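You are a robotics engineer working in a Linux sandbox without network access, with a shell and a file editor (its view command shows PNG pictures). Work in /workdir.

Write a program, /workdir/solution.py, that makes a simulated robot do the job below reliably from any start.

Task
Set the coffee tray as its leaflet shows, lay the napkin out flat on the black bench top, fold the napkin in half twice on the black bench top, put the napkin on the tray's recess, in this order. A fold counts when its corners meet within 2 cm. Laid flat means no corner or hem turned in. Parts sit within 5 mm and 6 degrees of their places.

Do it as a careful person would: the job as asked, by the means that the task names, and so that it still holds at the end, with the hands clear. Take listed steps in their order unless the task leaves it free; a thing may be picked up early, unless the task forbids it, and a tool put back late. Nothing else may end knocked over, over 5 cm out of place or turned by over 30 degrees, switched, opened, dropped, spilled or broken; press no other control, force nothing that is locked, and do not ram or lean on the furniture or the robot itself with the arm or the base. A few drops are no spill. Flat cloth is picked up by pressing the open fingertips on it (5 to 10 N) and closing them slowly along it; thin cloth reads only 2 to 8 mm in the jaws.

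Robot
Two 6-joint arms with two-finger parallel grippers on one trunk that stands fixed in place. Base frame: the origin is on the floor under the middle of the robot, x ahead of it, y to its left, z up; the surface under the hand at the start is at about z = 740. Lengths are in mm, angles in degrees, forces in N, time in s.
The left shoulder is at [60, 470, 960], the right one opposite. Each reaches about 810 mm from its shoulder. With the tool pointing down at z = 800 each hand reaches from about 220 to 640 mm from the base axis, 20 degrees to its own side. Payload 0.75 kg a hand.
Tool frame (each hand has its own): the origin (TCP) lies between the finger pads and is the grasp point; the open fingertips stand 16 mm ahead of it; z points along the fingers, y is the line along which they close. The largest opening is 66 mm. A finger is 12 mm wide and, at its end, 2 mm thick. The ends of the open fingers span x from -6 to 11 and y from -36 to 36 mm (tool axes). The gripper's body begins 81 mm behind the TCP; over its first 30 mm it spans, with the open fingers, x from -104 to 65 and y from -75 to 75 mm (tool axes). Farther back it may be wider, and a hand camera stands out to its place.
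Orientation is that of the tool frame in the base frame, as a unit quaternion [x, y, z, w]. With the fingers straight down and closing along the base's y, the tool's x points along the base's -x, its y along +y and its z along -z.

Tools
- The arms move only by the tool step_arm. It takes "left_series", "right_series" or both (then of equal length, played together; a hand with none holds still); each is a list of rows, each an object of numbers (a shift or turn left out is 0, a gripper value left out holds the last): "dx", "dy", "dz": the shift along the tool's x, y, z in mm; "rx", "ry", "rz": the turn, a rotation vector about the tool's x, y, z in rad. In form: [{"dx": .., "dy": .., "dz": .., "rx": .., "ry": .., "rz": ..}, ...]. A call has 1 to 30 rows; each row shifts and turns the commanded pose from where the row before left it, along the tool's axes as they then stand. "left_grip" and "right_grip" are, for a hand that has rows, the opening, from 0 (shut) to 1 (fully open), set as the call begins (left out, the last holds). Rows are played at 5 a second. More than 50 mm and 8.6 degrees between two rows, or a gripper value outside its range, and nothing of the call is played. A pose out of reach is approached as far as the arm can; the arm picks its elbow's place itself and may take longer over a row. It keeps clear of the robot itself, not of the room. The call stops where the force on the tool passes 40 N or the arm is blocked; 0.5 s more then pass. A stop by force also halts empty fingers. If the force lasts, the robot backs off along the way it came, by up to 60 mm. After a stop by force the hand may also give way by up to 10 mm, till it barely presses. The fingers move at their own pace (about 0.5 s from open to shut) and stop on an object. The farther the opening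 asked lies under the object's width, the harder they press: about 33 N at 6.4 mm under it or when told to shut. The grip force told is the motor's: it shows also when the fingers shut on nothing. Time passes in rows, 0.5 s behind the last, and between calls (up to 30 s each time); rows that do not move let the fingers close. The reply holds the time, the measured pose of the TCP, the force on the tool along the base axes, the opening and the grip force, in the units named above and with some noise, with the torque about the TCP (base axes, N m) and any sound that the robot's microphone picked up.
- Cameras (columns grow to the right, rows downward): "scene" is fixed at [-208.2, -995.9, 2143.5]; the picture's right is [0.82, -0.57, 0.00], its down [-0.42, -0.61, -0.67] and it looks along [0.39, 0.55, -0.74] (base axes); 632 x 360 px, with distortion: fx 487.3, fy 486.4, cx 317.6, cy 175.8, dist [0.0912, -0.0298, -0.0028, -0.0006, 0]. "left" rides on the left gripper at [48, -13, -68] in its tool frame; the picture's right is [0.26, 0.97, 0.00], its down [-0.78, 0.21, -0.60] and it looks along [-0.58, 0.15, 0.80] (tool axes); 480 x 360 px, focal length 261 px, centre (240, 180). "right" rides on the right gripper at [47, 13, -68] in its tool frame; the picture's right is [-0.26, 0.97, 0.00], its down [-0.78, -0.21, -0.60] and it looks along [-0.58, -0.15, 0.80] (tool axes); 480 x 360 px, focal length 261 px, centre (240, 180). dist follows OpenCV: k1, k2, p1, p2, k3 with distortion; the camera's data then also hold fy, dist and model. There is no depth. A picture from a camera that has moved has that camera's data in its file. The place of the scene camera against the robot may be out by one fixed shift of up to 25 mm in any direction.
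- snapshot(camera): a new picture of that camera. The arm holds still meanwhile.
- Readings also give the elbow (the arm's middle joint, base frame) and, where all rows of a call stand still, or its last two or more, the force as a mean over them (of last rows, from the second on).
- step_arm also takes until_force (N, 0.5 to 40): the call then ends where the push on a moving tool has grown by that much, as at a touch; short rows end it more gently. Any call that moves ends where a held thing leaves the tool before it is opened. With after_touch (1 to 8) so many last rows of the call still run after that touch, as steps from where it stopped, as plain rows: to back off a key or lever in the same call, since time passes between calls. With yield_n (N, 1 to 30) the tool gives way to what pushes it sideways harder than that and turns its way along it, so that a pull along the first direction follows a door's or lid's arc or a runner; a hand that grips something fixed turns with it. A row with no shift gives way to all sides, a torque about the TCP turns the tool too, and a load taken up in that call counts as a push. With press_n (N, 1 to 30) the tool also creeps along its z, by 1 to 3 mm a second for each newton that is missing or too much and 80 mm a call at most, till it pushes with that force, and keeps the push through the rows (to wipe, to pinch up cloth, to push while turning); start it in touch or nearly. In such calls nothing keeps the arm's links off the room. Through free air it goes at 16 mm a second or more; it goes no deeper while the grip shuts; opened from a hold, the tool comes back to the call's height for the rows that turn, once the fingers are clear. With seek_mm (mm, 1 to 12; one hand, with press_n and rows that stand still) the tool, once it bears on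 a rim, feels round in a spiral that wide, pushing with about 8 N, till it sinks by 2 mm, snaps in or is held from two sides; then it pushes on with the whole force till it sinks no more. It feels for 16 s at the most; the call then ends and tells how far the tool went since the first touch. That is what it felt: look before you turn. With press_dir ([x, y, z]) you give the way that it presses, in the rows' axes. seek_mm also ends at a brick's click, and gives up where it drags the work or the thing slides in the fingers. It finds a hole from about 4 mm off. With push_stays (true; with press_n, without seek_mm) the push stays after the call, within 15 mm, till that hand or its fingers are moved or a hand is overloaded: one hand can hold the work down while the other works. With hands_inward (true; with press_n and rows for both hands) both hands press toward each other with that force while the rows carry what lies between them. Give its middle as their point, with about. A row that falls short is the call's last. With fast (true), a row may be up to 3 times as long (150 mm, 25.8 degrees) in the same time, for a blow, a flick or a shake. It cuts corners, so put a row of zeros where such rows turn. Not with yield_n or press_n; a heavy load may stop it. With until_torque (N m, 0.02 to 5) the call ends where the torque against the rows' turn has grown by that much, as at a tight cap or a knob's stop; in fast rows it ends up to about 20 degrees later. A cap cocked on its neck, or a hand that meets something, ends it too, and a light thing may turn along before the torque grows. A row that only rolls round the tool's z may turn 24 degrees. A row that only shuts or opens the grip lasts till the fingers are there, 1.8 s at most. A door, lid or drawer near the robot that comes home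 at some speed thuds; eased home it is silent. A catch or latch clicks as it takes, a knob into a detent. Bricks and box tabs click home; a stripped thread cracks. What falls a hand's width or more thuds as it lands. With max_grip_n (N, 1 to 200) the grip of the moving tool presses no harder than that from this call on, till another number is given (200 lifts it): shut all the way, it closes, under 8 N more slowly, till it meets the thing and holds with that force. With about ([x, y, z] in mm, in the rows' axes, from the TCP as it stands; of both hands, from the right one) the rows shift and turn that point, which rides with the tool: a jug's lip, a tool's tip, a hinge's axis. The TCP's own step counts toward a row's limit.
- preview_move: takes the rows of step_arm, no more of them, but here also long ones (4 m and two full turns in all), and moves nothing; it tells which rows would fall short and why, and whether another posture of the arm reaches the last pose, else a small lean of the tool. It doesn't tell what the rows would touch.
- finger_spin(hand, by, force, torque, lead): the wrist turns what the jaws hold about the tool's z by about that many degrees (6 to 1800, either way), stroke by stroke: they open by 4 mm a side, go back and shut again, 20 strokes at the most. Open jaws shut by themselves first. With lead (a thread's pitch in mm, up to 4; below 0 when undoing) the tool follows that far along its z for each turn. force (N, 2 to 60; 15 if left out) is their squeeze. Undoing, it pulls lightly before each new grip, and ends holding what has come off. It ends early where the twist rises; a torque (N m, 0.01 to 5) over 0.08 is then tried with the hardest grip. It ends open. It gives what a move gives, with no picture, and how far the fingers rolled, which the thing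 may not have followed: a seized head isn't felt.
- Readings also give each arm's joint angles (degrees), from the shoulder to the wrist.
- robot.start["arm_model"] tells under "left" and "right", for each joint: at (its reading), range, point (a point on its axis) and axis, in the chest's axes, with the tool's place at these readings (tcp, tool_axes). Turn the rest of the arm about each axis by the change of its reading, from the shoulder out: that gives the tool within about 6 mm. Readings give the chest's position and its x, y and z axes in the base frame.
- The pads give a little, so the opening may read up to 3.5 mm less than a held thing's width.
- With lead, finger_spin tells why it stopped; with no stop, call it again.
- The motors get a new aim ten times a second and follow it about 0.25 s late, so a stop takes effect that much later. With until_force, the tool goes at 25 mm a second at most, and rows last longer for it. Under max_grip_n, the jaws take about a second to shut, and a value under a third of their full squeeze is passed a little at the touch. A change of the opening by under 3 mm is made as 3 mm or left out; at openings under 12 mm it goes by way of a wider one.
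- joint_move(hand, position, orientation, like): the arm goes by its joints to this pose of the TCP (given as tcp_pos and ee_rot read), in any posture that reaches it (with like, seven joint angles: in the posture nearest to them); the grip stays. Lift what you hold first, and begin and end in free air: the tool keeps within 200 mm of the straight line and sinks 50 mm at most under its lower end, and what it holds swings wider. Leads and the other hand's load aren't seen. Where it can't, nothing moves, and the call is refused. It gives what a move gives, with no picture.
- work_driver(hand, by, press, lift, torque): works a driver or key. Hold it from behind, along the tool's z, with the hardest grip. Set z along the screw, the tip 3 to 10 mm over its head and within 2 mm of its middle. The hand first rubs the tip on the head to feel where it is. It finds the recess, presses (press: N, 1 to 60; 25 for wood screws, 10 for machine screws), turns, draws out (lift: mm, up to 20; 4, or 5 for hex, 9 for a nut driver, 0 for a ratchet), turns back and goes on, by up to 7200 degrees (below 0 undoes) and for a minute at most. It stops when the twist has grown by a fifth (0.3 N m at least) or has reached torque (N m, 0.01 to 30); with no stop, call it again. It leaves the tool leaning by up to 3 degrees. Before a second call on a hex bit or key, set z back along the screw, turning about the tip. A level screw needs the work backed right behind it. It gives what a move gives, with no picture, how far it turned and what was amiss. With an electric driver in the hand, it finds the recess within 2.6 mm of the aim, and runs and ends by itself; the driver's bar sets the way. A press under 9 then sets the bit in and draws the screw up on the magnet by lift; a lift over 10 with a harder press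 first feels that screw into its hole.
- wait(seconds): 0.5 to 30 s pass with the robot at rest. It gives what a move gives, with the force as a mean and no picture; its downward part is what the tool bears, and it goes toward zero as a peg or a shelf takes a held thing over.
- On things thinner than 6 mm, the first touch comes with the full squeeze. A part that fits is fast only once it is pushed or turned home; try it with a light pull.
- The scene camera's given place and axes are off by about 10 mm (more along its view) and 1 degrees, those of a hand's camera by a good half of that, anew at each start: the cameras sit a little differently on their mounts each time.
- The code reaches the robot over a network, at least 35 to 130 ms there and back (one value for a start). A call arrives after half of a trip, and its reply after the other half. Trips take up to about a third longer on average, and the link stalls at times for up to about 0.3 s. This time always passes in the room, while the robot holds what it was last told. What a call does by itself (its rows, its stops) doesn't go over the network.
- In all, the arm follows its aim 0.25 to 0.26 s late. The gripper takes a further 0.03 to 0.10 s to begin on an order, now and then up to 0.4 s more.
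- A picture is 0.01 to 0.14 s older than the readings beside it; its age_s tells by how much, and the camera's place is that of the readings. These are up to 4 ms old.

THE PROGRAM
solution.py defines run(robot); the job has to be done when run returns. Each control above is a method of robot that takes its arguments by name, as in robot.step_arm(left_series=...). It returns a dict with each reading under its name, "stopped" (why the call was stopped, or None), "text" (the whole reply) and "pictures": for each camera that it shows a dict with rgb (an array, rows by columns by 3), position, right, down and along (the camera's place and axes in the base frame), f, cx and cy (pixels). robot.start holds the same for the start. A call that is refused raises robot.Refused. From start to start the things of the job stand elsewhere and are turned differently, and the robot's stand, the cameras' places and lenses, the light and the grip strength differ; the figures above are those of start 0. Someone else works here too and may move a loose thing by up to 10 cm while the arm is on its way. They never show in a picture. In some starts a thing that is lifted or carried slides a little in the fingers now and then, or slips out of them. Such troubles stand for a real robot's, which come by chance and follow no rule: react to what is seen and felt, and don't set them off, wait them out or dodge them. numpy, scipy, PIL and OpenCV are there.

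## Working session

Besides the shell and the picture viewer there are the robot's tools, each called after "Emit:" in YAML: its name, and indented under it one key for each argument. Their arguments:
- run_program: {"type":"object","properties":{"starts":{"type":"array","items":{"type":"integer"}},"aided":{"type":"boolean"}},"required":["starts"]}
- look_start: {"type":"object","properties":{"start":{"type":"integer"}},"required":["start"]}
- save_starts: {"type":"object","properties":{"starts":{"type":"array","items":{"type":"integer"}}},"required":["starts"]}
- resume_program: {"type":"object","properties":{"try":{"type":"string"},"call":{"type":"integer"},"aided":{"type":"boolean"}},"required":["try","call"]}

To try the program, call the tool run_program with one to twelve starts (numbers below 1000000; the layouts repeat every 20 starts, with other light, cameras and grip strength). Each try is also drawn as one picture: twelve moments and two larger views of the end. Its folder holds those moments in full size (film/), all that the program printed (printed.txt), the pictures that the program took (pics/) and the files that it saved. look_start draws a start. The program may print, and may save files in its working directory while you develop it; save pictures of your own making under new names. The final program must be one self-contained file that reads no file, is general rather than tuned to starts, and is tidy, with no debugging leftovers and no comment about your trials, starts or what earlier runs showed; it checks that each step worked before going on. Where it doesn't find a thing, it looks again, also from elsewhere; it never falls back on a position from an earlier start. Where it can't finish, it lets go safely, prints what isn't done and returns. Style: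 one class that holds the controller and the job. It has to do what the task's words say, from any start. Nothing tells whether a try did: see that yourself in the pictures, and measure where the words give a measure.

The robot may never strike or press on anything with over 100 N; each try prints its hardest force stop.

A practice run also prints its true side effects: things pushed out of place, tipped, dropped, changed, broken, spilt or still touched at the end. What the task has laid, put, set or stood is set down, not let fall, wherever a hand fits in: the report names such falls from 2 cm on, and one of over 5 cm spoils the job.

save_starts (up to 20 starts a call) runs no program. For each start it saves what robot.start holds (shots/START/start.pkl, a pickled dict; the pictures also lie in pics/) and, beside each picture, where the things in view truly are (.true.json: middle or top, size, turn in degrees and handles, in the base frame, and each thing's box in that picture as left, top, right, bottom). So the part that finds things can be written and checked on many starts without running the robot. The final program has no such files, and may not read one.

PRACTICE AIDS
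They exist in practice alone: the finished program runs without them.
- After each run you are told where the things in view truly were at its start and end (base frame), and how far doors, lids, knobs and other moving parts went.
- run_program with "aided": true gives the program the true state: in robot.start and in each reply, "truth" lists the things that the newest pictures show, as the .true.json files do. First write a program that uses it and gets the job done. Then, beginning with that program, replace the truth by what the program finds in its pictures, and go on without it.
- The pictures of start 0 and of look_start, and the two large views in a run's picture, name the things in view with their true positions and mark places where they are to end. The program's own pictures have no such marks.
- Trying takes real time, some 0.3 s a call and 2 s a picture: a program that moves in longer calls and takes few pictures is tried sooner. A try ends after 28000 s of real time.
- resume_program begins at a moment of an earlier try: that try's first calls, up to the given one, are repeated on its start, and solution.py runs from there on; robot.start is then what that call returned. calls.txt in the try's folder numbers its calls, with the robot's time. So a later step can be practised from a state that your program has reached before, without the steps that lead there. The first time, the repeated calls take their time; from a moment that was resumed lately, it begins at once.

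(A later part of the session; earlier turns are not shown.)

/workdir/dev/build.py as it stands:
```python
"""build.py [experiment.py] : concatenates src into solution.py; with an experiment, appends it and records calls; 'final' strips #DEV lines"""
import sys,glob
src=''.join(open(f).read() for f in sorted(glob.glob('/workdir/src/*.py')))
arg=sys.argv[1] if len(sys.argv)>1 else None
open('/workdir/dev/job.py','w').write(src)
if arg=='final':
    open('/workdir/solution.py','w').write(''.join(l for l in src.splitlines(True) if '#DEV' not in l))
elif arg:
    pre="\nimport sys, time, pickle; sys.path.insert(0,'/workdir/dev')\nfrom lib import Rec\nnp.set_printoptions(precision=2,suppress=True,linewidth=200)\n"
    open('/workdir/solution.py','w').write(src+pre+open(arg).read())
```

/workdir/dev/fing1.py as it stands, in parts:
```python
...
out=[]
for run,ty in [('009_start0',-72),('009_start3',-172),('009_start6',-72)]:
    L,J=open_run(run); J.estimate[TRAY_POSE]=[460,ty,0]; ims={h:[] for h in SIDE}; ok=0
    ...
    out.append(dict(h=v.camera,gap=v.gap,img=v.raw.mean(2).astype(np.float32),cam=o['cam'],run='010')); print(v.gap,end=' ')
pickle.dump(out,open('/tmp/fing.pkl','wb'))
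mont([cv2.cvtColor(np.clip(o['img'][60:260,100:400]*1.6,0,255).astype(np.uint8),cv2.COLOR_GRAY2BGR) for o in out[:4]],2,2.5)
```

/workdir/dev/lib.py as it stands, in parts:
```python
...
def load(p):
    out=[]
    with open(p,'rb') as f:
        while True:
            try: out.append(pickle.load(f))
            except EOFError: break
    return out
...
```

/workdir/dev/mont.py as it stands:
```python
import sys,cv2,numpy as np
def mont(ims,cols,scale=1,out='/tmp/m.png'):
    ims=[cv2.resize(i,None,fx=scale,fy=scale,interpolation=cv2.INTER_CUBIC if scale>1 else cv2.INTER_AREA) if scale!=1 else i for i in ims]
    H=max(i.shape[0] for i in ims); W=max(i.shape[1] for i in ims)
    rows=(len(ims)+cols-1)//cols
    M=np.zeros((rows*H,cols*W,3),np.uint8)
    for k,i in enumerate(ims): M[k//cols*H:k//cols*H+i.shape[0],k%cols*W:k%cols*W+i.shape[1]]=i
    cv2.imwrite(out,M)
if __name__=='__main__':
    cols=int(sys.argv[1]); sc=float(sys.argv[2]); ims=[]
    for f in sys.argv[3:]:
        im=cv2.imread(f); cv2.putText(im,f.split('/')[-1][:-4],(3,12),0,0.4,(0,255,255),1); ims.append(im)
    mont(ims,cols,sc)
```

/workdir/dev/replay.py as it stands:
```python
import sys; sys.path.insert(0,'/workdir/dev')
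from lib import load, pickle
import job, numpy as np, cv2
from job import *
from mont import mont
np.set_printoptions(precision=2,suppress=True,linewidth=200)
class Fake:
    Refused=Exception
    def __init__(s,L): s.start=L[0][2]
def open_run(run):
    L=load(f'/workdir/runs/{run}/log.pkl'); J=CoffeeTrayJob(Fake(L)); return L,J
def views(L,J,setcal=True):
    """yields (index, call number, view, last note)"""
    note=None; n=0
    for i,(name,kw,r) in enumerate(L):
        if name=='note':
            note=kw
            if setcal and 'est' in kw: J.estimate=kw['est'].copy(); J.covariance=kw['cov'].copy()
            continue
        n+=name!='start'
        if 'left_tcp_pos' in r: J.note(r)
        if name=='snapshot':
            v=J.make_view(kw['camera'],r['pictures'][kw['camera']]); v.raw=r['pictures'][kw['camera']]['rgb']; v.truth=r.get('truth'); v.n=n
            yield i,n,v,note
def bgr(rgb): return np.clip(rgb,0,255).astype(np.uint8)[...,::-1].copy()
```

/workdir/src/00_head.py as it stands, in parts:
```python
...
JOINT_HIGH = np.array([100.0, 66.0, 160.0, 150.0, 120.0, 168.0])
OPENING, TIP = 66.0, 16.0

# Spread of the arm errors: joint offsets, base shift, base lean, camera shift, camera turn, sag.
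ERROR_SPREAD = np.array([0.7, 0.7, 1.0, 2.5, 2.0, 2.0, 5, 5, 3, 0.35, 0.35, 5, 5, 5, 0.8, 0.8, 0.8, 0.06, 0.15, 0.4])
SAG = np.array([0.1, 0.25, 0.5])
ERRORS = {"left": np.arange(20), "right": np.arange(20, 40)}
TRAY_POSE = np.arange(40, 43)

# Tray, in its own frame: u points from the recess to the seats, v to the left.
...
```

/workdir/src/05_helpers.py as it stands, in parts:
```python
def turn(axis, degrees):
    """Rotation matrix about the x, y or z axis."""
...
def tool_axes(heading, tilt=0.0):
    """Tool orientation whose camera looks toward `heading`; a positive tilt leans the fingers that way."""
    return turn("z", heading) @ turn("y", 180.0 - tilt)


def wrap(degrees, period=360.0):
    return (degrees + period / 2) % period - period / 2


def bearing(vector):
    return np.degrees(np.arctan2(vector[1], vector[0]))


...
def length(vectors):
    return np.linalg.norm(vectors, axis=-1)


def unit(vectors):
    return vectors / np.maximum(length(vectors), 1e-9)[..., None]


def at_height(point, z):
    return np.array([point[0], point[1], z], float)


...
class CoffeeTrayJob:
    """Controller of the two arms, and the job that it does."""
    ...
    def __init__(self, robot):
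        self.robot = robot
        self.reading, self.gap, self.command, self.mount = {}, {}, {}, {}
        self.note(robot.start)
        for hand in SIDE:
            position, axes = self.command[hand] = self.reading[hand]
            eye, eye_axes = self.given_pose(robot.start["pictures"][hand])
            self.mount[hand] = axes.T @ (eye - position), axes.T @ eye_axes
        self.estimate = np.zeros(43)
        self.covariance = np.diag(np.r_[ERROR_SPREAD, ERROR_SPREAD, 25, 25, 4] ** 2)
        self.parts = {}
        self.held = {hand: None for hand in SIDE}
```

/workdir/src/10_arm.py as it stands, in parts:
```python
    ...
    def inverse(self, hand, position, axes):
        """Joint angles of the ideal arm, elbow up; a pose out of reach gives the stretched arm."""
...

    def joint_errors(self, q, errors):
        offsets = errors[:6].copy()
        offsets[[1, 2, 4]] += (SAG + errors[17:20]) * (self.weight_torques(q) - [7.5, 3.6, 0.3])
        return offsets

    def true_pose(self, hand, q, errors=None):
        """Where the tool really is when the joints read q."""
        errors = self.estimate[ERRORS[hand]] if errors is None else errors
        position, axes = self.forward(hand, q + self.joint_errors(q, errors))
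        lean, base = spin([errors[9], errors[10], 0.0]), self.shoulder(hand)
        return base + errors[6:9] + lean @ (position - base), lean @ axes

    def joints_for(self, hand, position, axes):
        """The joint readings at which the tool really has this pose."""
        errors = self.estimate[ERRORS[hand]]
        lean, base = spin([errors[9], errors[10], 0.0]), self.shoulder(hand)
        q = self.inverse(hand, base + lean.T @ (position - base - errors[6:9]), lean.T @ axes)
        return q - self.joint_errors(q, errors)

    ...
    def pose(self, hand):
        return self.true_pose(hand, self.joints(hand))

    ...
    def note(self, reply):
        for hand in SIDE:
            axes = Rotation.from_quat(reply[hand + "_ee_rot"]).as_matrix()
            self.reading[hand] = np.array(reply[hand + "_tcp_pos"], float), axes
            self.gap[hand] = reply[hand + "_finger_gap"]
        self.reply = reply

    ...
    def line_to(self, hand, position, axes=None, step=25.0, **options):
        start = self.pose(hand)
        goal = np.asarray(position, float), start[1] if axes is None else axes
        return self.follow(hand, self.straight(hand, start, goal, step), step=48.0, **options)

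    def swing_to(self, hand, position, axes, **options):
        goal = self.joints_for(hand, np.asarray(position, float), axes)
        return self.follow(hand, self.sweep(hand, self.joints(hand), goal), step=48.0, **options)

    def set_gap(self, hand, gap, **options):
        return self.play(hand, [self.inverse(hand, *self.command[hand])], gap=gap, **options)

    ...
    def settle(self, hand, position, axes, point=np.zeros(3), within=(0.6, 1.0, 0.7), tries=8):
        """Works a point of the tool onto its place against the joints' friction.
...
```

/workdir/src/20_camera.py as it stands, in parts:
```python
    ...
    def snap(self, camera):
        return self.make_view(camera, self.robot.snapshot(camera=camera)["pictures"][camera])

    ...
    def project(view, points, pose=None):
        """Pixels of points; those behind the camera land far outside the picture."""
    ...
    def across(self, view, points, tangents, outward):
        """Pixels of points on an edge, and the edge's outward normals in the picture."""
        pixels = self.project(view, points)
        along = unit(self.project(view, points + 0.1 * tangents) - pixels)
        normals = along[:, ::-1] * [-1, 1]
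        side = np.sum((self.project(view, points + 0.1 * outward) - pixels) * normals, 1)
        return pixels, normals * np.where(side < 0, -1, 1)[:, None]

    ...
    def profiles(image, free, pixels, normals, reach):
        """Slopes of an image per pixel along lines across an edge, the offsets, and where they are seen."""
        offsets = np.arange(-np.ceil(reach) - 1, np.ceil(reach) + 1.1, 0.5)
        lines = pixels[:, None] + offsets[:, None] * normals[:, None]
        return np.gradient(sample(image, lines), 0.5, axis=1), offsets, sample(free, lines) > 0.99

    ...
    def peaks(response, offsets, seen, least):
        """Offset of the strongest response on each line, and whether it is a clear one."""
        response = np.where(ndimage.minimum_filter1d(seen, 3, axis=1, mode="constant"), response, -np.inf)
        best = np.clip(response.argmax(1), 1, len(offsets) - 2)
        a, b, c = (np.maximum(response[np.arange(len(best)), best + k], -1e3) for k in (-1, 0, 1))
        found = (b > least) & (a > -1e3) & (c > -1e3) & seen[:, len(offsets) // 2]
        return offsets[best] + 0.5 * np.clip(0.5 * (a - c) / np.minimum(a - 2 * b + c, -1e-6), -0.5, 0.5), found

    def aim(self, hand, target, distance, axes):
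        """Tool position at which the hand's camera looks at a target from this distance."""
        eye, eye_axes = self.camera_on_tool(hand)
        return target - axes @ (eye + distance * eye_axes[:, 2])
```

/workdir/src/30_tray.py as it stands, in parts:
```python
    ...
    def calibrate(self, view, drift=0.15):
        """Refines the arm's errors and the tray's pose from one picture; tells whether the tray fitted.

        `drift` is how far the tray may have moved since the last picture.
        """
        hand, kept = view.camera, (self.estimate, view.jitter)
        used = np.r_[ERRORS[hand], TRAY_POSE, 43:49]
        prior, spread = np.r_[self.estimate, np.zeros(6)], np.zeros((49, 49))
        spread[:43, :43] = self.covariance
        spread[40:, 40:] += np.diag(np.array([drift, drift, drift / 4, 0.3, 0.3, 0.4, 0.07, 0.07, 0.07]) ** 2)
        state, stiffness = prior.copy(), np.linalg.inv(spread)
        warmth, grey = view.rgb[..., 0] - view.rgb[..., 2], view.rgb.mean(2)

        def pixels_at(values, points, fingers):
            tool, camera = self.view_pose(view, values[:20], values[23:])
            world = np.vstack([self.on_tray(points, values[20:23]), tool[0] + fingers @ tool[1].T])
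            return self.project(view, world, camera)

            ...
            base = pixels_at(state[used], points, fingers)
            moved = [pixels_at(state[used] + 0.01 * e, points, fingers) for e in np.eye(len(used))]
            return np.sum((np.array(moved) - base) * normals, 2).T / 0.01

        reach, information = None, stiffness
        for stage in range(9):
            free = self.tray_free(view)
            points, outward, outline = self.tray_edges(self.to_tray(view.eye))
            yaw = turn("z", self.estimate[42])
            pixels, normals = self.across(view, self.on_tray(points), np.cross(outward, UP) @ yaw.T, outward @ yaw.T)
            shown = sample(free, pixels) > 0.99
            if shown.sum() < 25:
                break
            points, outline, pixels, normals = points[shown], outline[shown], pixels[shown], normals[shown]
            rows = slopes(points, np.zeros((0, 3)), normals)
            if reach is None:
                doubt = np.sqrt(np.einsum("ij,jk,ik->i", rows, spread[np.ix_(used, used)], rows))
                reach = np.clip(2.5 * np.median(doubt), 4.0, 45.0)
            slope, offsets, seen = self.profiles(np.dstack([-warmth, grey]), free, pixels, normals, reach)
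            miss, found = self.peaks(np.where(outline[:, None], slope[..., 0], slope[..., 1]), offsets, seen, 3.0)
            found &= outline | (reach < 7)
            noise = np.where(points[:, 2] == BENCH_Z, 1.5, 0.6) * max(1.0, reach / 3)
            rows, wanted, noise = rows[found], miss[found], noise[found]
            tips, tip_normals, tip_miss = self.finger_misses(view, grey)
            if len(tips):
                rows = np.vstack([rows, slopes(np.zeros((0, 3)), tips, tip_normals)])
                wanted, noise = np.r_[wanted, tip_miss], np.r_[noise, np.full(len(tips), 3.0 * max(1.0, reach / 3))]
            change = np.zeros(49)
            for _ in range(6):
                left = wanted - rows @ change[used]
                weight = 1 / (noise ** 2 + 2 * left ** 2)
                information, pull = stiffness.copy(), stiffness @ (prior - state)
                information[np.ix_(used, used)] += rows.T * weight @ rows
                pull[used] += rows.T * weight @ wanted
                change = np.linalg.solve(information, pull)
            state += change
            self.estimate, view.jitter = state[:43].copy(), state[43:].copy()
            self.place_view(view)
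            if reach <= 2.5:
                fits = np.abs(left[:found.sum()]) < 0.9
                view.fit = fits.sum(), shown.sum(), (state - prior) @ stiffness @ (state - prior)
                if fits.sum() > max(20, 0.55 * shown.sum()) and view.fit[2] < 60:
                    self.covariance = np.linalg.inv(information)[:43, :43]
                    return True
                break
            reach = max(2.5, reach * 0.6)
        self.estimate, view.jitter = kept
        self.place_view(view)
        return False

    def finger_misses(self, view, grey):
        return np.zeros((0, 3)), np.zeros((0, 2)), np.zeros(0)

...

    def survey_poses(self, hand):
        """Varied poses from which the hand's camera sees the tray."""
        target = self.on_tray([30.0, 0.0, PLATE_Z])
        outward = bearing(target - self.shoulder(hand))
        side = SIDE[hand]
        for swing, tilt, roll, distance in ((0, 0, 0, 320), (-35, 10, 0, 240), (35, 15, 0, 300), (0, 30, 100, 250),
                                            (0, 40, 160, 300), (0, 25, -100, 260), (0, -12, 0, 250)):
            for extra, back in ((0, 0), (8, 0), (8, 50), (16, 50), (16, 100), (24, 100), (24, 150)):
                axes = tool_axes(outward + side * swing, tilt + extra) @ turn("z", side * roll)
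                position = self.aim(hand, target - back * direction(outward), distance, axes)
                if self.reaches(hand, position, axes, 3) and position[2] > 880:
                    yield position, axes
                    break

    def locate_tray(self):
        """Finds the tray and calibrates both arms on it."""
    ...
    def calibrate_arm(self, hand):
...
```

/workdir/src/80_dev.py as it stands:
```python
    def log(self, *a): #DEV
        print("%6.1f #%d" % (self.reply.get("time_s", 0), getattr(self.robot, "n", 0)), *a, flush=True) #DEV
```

View /tmp/m.png

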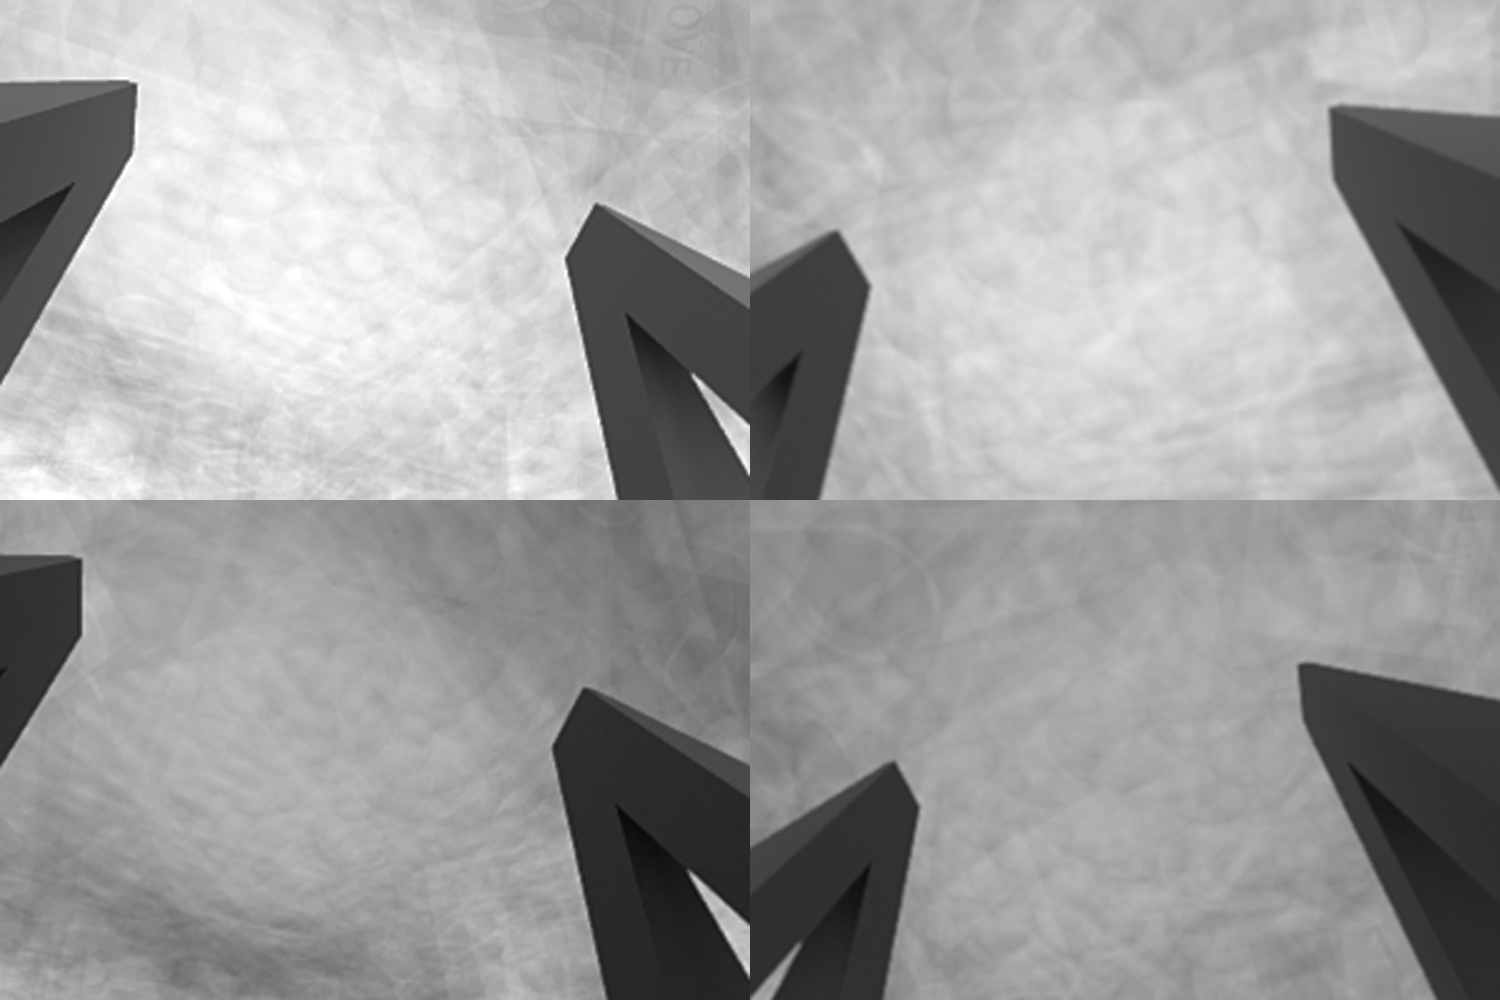

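```bash
cd /workdir/dev; cat > fing2.py <<'EOF'
from replay import *
from scipy.optimize import least_squares
O=pickle.load(open('/tmp/fing.pkl','rb')); O=[o for o in O if o['gap']>10]
keys=sorted({(o['h'],o['run'].replace('010','009_start3')) for o in O})
J=CoffeeTrayJob
# A(tip,+x,inner) B(tip,-x,inner) B2(z=-25, -x inner) A1(tip,+x,outer) A2(z=-10,+x,outer)
g0=np.array([6,0,16, -5,0,16, -22,2, 6,1.5, 15,12.])
def pts(g,gap):
    A=g[:3];B=g[3:6];B2=np.r_[g[6:8],-25];A1=np.r_[g[8:10],15];A2=np.r_[g[10:12],-10]
    P=[];T=[];N=[]
    for s in (-1,1):
        for a,b,n,t in [(A,B,[0,0,1],np.linspace(.25,.75,5)),(B,B2,[-1,0,0],np.linspace(.08,1,12)),(A1,A2,[1,1,0],np.linspace(.15,1,12))]:
            p=a+(b-a)*t[:,None]; p[:,1]+=gap/2; p[:,1]*=s; P.append(p); T.append(np.tile((b-a)*[1,s,1],(len(t),1))); N.append(np.tile(np.array(n)*[1,s,1],(len(t),1)))
    return np.vstack(P),np.vstack(T),np.vstack(N).astype(float)
def cam(o,x):
    k=keys.index((o['h'],o['run'].replace('010','009_start3'))); d=x[12+4*k:16+4*k]; R=turn('z',d[3])
    return R@(o['cam'][0]+d[:3]),R@o['cam'][1]
def view(o,x):
    e,a=cam(o,x); return Record(eye=e,axes=a,dist=None,focal=np.array([260.9,260.9]),centre=np.array([239.5,179.5]))
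x=np.r_[g0,np.zeros(4*len(keys))]; j=J.__new__(J)
for reach in (16,10,6,4,3,3):
    M=[]
    for o in O:
        v=view(o,x); P,T,N=pts(x[:12],o['gap']); px,nr=j.across(v,P,T,N)
        sl,off,seen=J.profiles(o['img'],np.ones_like(o['img']),px,nr,reach); m,f=J.peaks(sl,off,seen,5)
        M.append((px+m[:,None]*nr,nr,f))
    def res(x):
        r=[((J.project(view(o,x),pts(x[:12],o['gap'])[0])-u)*n).sum(1)*f for o,(u,n,f) in zip(O,M)]
        return np.r_[np.concatenate(r),(x[12:].reshape(-1,4)/[.15,.15,.25,.5]).ravel(),(x[:12]-g0)/30]
    x=least_squares(res,x,loss='soft_l1',f_scale=1).x
    r=res(x)[:len(O)*58].reshape(len(O),-1); print(reach,x[:12],np.sqrt((r**2).mean()))
print(x[12:].reshape(-1,4)); print(np.sqrt((r**2).mean(1))); print(np.sqrt((r**2).mean(0)))
EOF
python3 fing2.py
```

```text
16 [  5.36  -0.17  16.75  -1.89   0.28  16.3  -16.99   4.45   8.66   2.4   13.47  14.51] 0.9144980730522982
10 [ 13.26  -0.48  17.11  -1.82   0.02  16.79 -16.84   4.18   8.29   2.95  13.34  13.82] 0.6676762406611013
6 [ 16.01  -0.1   16.4   -1.78   0.01  16.76 -16.78   4.15   8.32   2.83  13.36  13.76] 0.46930613502460683
4 [  6.83   0.34  17.2   -1.77   0.02  16.88 -16.81   4.17   8.32   2.81  13.35  13.78] 0.35709602140297825
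3 [  9.09   0.14  16.83  -1.81   0.03  16.76 -16.8    4.16   8.35   2.75  13.38  13.7 ] 0.22428971396988776
3 [  4.01  -0.05  16.58  -1.87   0.05  16.75 -16.76   4.14   8.34   2.74  13.37  13.7 ] 0.2318724545980245
[[ 1.02 -0.4   0.01  0.01]
 [ 0.21 -0.92  0.4  -0.19]
 [-0.21 -0.6  -0.03 -0.05]
 [ 0.25 -0.32  0.29  0.04]
 [-0.39  0.02 -0.29  0.61]
 [-0.31  0.25 -0.3   0.33]]
[0.19 0.14 0.18 0.17 0.18 0.21 0.15 0.16 0.17 0.28 0.17 0.2  0.2  0.21 0.52 0.3 ]
[0.68 0.52 0.25 0.14 0.19 0.16 0.13 0.14 0.18 0.16 0.14 0.15 0.18 0.23 0.18 0.26 0.19 0.17 0.21 0.32 0.64 0.2  0.29 0.15 0.13 0.12 0.15 0.22 0.19 0.16 0.13 0.16 0.21 0.15 0.24 0.17 0.16 0.17 0.15
 0.18 0.17 0.16 0.17 0.25 0.29 0.26 0.22 0.14 0.2  0.2  0.2  0.17 0.19 0.22 0.12 0.11 0.18 0.18]
```

```bash
cd /workdir; python3 - <<'EOF'
import re
def sub(f,a,b):
    s=open(f).read(); assert a in s,(f,a); open(f,'w').write(s.replace(a,b))
H='src/00_head.py'
sub(H,'''camera shift, camera turn, sag.
ERROR_SPREAD = np.array([0.7, 0.7, 1.0, 2.5, 2.0, 2.0, 5, 5, 3, 0.35, 0.35, 5, 5, 5, 0.8, 0.8, 0.8, 0.06, 0.15, 0.4])
SAG = np.array([0.1, 0.25, 0.5])
ERRORS = {"left": np.arange(20), "right": np.arange(20, 40)}
TRAY_POSE = np.arange(40, 43)
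''','''camera shift, camera turn.
ERROR_SPREAD = np.array([0.7, 0.7, 1.0, 2.5, 2.0, 2.0, 5, 5, 3, 0.35, 0.35, 5, 5, 5, 0.8, 0.8, 0.8])
ERRORS = {"left": np.arange(17), "right": np.arange(17, 34)}
TRAY_POSE = np.arange(34, 37)
''')
sub(H,'OPENING, TIP = 66.0, 16.0\n','''
# Gripper, in the tool frame; a finger's y counts outward from half the opening.
OPENING = 66.0
TIP = np.array([2.5, 0.0, 16.5])
FINGER_EDGES = (((5.0, 0.0, 16.65), (0.0, 0.0, 16.7), (0, 0, 1)),
                ((-3.0, 0.4, 13.4), (-16.76, 4.14, -25.0), (-1, 0, 0)),
                ((9.1, 4.4, 11.3), (13.37, 13.7, -10.0), (1, 1, 0)))
FINGER_SECTIONS = ((17.0, -2.0, 8.0, 0.0, 2.5), (-36.0, -24.0, 27.0, 4.0, 26.0), (-70.0, -22.0, 22.0, 4.0, 27.0))
''')
F='src/05_helpers.py'
sub(F,'np.zeros(43)','np.zeros(37)')
A='src/10_arm.py'
s=open(A).read(); a=s.index('    def joint_errors'); b=s.index('    def true_pose'); open(A,'w').write(s[:a]+s[b:])
sub(A,'q + self.joint_errors(q, errors)','q + errors[:6]')
sub(A,'''        q = self.inverse(hand, base + lean.T @ (position - base - errors[6:9]), lean.T @ axes)
        return q - self.joint_errors(q, errors)''','''        return self.inverse(hand, base + lean.T @ (position - base - errors[6:9]), lean.T @ axes) - errors[:6]''')
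T='src/30_tray.py'
s=open(T).read()
for a,b in [('43:49','37:43'),('np.zeros((49, 49))','np.zeros((43, 43))'),('spread[:43, :43]','spread[:37, :37]'),('spread[40:, 40:]','spread[34:, 34:]'),('values[:20], values[23:]','values[:17], values[20:]'),('values[20:23]','values[17:20]'),('self.estimate[42]','self.estimate[TRAY_POSE][2]'),('np.zeros(49)','np.zeros(43)'),('state[:43].copy(), state[43:].copy()','state[:37].copy(), state[37:].copy()'),('(information)[:43, :43]','(information)[:37, :37]'),('self.finger_misses(view, grey)','self.finger_misses(view, grey, min(reach, 12.0))')]:
    assert a in s,a; s=s.replace(a,b)
a=s.index('    def finger_misses'); b=s.index('    def survey_poses')
s=s[:a]+'''    def finger_misses(self, view, grey, reach):
        """Points on the empty fingers' edges, their normals in the picture, and how far off they are seen."""
        if self.held[view.camera] or view.gap < 40:
            return np.zeros((0, 3)), None, None
        points, tangents, outward = [], [], []
        for side in (-1, 1):
            for start, end, normal in np.array(FINGER_EDGES):
                points += [(p + [0, view.gap / 2, 0]) * [1, side, 1] for p in np.linspace(start, end, 6)]
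                tangents += [(end - start) * [1, side, 1]] * 6
                outward += [normal * [1, side, 1]] * 6
        position, axes = view.tool
        points = np.array(points)
        pixels, normals = self.across(view, position + points @ axes.T, tangents @ axes.T, outward @ axes.T)
        slope, offsets, seen = self.profiles(grey, np.ones_like(grey), pixels, normals, reach)
        miss, found = self.peaks(slope, offsets, seen, 8.0)
        return points[found], normals[found], miss[found]

    @staticmethod
    def finger_pieces(gap):
        """Corners of convex pieces that make up the fingers."""
        return [np.array([(x, side * (gap / 2 + y), z) for z, *spans in FINGER_SECTIONS[k:k + 2]
                          for x in spans[:2] for y in spans[2:]]) for side in (-1, 1) for k in (0, 1)]

'''+s[b:]
s=s.replace('view.fit = fits.sum(), shown.sum(), (state - prior) @ stiffness @ (state - prior)','view.fit = int(fits.sum()), int(shown.sum()), round(float((state - prior) @ stiffness @ (state - prior)))')
open(T,'w').write(s)
EOF
cat > exp/cloth1.py <<'EOF'
def nap(r): return [t for t in r['truth'] if t['name']=='napkin'][0]
def run(robot):
    t0=time.time(); robot=Rec(robot); J=CoffeeTrayJob(robot)
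    J.locate_tray()
    J.calibrate_arm('left'); print(J.estimate[:17]); robot.note('cal',est=J.estimate,cov=J.covariance)
    h='left'
    def look():
        R=tool_axes(-20,-10); J.swing_to(h,J.aim(h,np.array([500,230,740.]),360,R),R,gap=66); r=robot.snapshot(camera=h); N=nap(r); J.log(N['own_corners'],N['lies_open'],N['top_z'],round(time.time()-t0)); return N
    J.swing_to('right',(330,-200,960),tool_axes(70,45))
    N=look()
    for k in range(2):
        C=np.array(N['own_corners']); c=np.array(N['centre']); i=length((C-c)[:,:2]).argmax(); d=unit(at_height(c-C[i],0)); g=at_height(C[i]+d*20,740)
        R=tool_axes(wrap(bearing(d)+20,180)-20,0)
        J.swing_to(h,g+[0,0,80]-R@TIP,R,gap=40); J.line_to(h,g+[0,0,12]-R@TIP,R); J.settle(h,g+[0,0,10]-R@TIP,R,within=(1.5,3,2)); J.snap(h)
        for z in (3,-2,-6):
            J.line_to(h,g+[0,0,z]-R@TIP,R); J.log(z,J.pose(h)[0]+R@TIP-g,J.reply['left_ft_force'])
        J.snap(h)
        for gap in (30,20,10,0): J.set_gap(h,gap); J.log('gap',J.gap[h],J.reply['left_gripper_force'],J.pose(h)[0]+R@TIP-g)
        J.snap(h)
        ok=J.line_to(h,g+[0,0,100],R); J.log(ok,J.gap[h]); J.snap(h)
        ok=J.line_to(h,(480,200,1140),tool_axes(-30,20)); J.log(ok,J.gap[h]); J.snap('right'); print(nap(robot.snapshot(camera='scene')))
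        ok=J.line_to(h,(560,130,1050),tool_axes(-30,20));ok=J.line_to(h,(450,240,850),tool_axes(-30,0)); ok=J.line_to(h,(340,350,770),tool_axes(-30,0))
        J.set_gap(h,40); J.line_to(h,(340,350,900)); N=look()
EOF
python3 dev/build.py exp/cloth1.py
```

```text
(no output)
```

Emit:
run_program:
  starts: [0]
  aided: true

```text
start 0: the program ran to its end; ended at 102 s after 67 calls; force stops 1, the hardest at 40 N; side effects: none; picture: runs/012_start0/film.png
truly, at the start (base frame, mm): small water glass middle [610.0, -238.0, 776.0], turned -57.0 degrees; brass candle dish middle [503.0, -238.0, 746.0], turned -80.0 degrees; mini pumpkin middle [724.0, -266.0, 763.0], turned -94.0 degrees; red sugar pot middle [415.0, -242.0, 759.0], turned -90.0 degrees; little cream jug middle [333.0, -235.0, 766.0], turned -163.0 degrees; little saucer middle [381.0, -321.0, 748.0], turned -96.0 degrees; green coffee cup middle [298.0, -318.0, 765.0], turned -84.0 degrees; wooden sugar lid middle [482.0, -319.0, 753.0], turned -84.0 degrees; night light candle middle [590.0, -313.0, 751.0], turned -112.0 degrees; napkin middle [500.0, 206.0, 757.0], its own corners [[496.0, 313.0, 742.0], [491.0, 222.0, 740.0], [450.0, 119.0, 741.0], [461.0, 116.0, 743.0]], 21% lying open; black bench top top [545.0, 33.0, 740.0], turned 90.0 degrees; tray's recess top [391.0, -72.0, 748.0], turned -90.0 degrees; oak coffee tray middle [460.0, -72.0, 749.0], turned -90.0 degrees; raffia spool middle [395.0, -435.0, 754.0], turned -90.0 degrees; pin frog middle [315.0, -435.0, 750.0], turned -90.0 degrees; stem tape middle [475.0, -435.0, 749.0], turned -90.0 degrees
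truly, at the end (base frame, mm): small water glass middle [610.0, -238.0, 776.0], turned -57.0 degrees; brass candle dish middle [503.0, -238.0, 746.0], turned -80.0 degrees; mini pumpkin middle [724.0, -266.0, 763.0], turned -94.0 degrees; red sugar pot middle [415.0, -242.0, 759.0], turned -90.0 degrees; little cream jug middle [333.0, -235.0, 766.0], turned -163.0 degrees; little saucer middle [381.0, -321.0, 748.0], turned -96.0 degrees; green coffee cup middle [298.0, -318.0, 765.0], turned -84.0 degrees; wooden sugar lid middle [482.0, -319.0, 753.0], turned -84.0 degrees; night light candle middle [590.0, -313.0, 751.0], turned -112.0 degrees; napkin middle [472.0, 222.0, 748.0], its own corners [[322.0, 364.0, 745.0], [476.0, 194.0, 741.0], [542.0, 158.0, 741.0], [442.0, 140.0, 768.0]], 38% lying open; black bench top top [545.0, 33.0, 740.0], turned 90.0 degrees; oak coffee tray middle [460.0, -72.0, 749.0], turned -90.0 degrees; pin frog middle [315.0, -435.0, 750.0], turned -90.0 degrees; raffia spool middle [395.0, -435.0, 754.0], turned -90.0 degrees; stem tape middle [475.0, -435.0, 749.0], turned -90.0 degrees; votive middle [555.0, -430.0, 753.0], turned -90.0 degrees
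truly, parts that move: brown box right front ear turns from 90 (shut) to 0 (open) degrees: -0 at the start, -0 to -0 on the way, -0 at the end; brown box inner wall turns from 90 (shut) to 0 (open) degrees: -0 at the start, -0 to -0 on the way, -0 at the end
  10.2 #7 calibrate left [54. 41. 49. -0. 90.  4.] (259, 263, 4) [459.13 -76.16  -1.34]
  12.4 #9 calibrate left [ 38.  32.  79.  10.  61. -53.] (216, 269, 2) [459.84 -78.99  -1.74]
  17.0 #11 calibrate left [ 61.  48.  51.  -9.  52. 112.] (226, 235, 6) [461.71 -78.95  -0.9 ]
  19.7 #13 calibrate left [ 52.  41.  51.  -4.  48. 162.] (282, 289, 4) [461.51 -77.96  -0.69]
  25.3 #15 calibrate left [53. 46. 50. -2. 90.  1.] (284, 289, 2) [460.9  -77.56  -0.64]
[-0.17 -0.28  0.48  2.77 -2.54  1.38  0.16  0.9   0.58  0.25 -0.22 -4.23 -0.12 -1.58  0.71  0.25 -0.18]
  30.9 #18 [[496.0, 313.0, 742.0], [491.0, 222.0, 740.0], [450.0, 119.0, 741.0], [461.0, 116.0, 743.0]] 0.21 803.0 21
  36.1 #22 3 [ 0.97 -1.17  4.08] [-5.7, 2.4, 2.3]
  37.0 #23 -2 [ 1.18 -0.33  0.67] [-7.9, 3.5, 6.1]
  37.8 #24 -6 [ 1.56 -0.1   0.52] [-8.5, 2.7, 14.1]
  39.0 #26 gap 32.0 7.9 [ 0.36 -0.31  0.4 ]
  39.9 #27 gap 26.2 0.0 [ 0.55 -0.3   0.71]
  45.5 #28 gap 10.2 0.0 [ 0.29 -0.39  0.72]
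  51.2 #29 gap 1.7 3.4 [ 0.2  -0.69  0.73]
  52.8 #31 True 1.7
  56.2 #33 True 1.7
{'name': 'napkin', 'centre': [497.0, 194.0, 938.0], 'corners': [[434.0, 169.0, 848.0], [455.0, 145.0, 826.0], [563.0, 203.0, 799.0], [514.0, 257.0, 851.0]], 'top_z': 1153.0, 'own_corners': [[476.0, 209.0, 1151.0], [462.0, 175.0, 878.0], [536.0, 168.0, 745.0], [505.0, 250.0, 881.0]], 'lies_open': 0.1}
  67.7 #42 [[326.0, 350.0, 748.0], [512.0, 149.0, 743.0], [529.0, 208.0, 741.0], [506.0, 188.0, 741.0]] 0.34 796.0 88
  72.8 #47 3 [ 5.49 -2.35  9.39] [-3.0, 2.1, 4.5]
  73.7 #48 -2 [ 5.71 -2.37  4.05] [1.0, 0.4, 3.4]
  74.6 #49 -6 [ 3.94 -2.44  0.26] [-2.5, 0.7, 8.1]
  75.8 #51 gap 30.3 1.7 [ 5.36 -0.32 -0.02]
  77.0 #52 gap 20.4 5.7 [ 5.36 -0.42 -0.02]
  79.0 #53 gap 8.5 0.3 [ 5.1  -0.   -0.03]
  84.6 #54 gap 1.7 16.5 [ 5.22 -0.48 -0.02]
  86.2 #56 True 1.7
  90.0 #58 True 1.7
{'name': 'napkin', 'centre': [508.0, 192.0, 972.0], 'corners': [[449.0, 198.0, 929.0], [505.0, 118.0, 881.0], [591.0, 205.0, 885.0], [573.0, 235.0, 897.0]], 'top_z': 1152.0, 'own_corners': [[462.0, 217.0, 1133.0], [478.0, 209.0, 908.0], [500.0, 199.0, 779.0], [449.0, 198.0, 929.0]], 'lies_open': 0.09}
 101.6 #67 [[322.0, 364.0, 745.0], [476.0, 194.0, 741.0], [542.0, 158.0, 741.0], [442.0, 140.0, 768.0]] 0.38 773.0 146
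```

```bash
cd /workdir; head -14 runs/012_start0/printed.txt; python3 dev/mont.py 4 .9 $(ls runs/012_start0/pics/*.png | tail -15)
```

```text
  10.2 #7 calibrate left [54. 41. 49. -0. 90.  4.] (259, 263, 4) [459.13 -76.16  -1.34]
  12.4 #9 calibrate left [ 38.  32.  79.  10.  61. -53.] (216, 269, 2) [459.84 -78.99  -1.74]
  17.0 #11 calibrate left [ 61.  48.  51.  -9.  52. 112.] (226, 235, 6) [461.71 -78.95  -0.9 ]
  19.7 #13 calibrate left [ 52.  41.  51.  -4.  48. 162.] (282, 289, 4) [461.51 -77.96  -0.69]
  25.3 #15 calibrate left [53. 46. 50. -2. 90.  1.] (284, 289, 2) [460.9  -77.56  -0.64]
[-0.17 -0.28  0.48  2.77 -2.54  1.38  0.16  0.9   0.58  0.25 -0.22 -4.23 -0.12 -1.58  0.71  0.25 -0.18]
  30.9 #18 [[496.0, 313.0, 742.0], [491.0, 222.0, 740.0], [450.0, 119.0, 741.0], [461.0, 116.0, 743.0]] 0.21 803.0 21
  36.1 #22 3 [ 0.97 -1.17  4.08] [-5.7, 2.4, 2.3]
  37.0 #23 -2 [ 1.18 -0.33  0.67] [-7.9, 3.5, 6.1]
  37.8 #24 -6 [ 1.56 -0.1   0.52] [-8.5, 2.7, 14.1]
  39.0 #26 gap 32.0 7.9 [ 0.36 -0.31  0.4 ]
  39.9 #27 gap 26.2 0.0 [ 0.55 -0.3   0.71]
  45.5 #28 gap 10.2 0.0 [ 0.29 -0.39  0.72]
  51.2 #29 gap 1.7 3.4 [ 0.2  -0.69  0.73]
```

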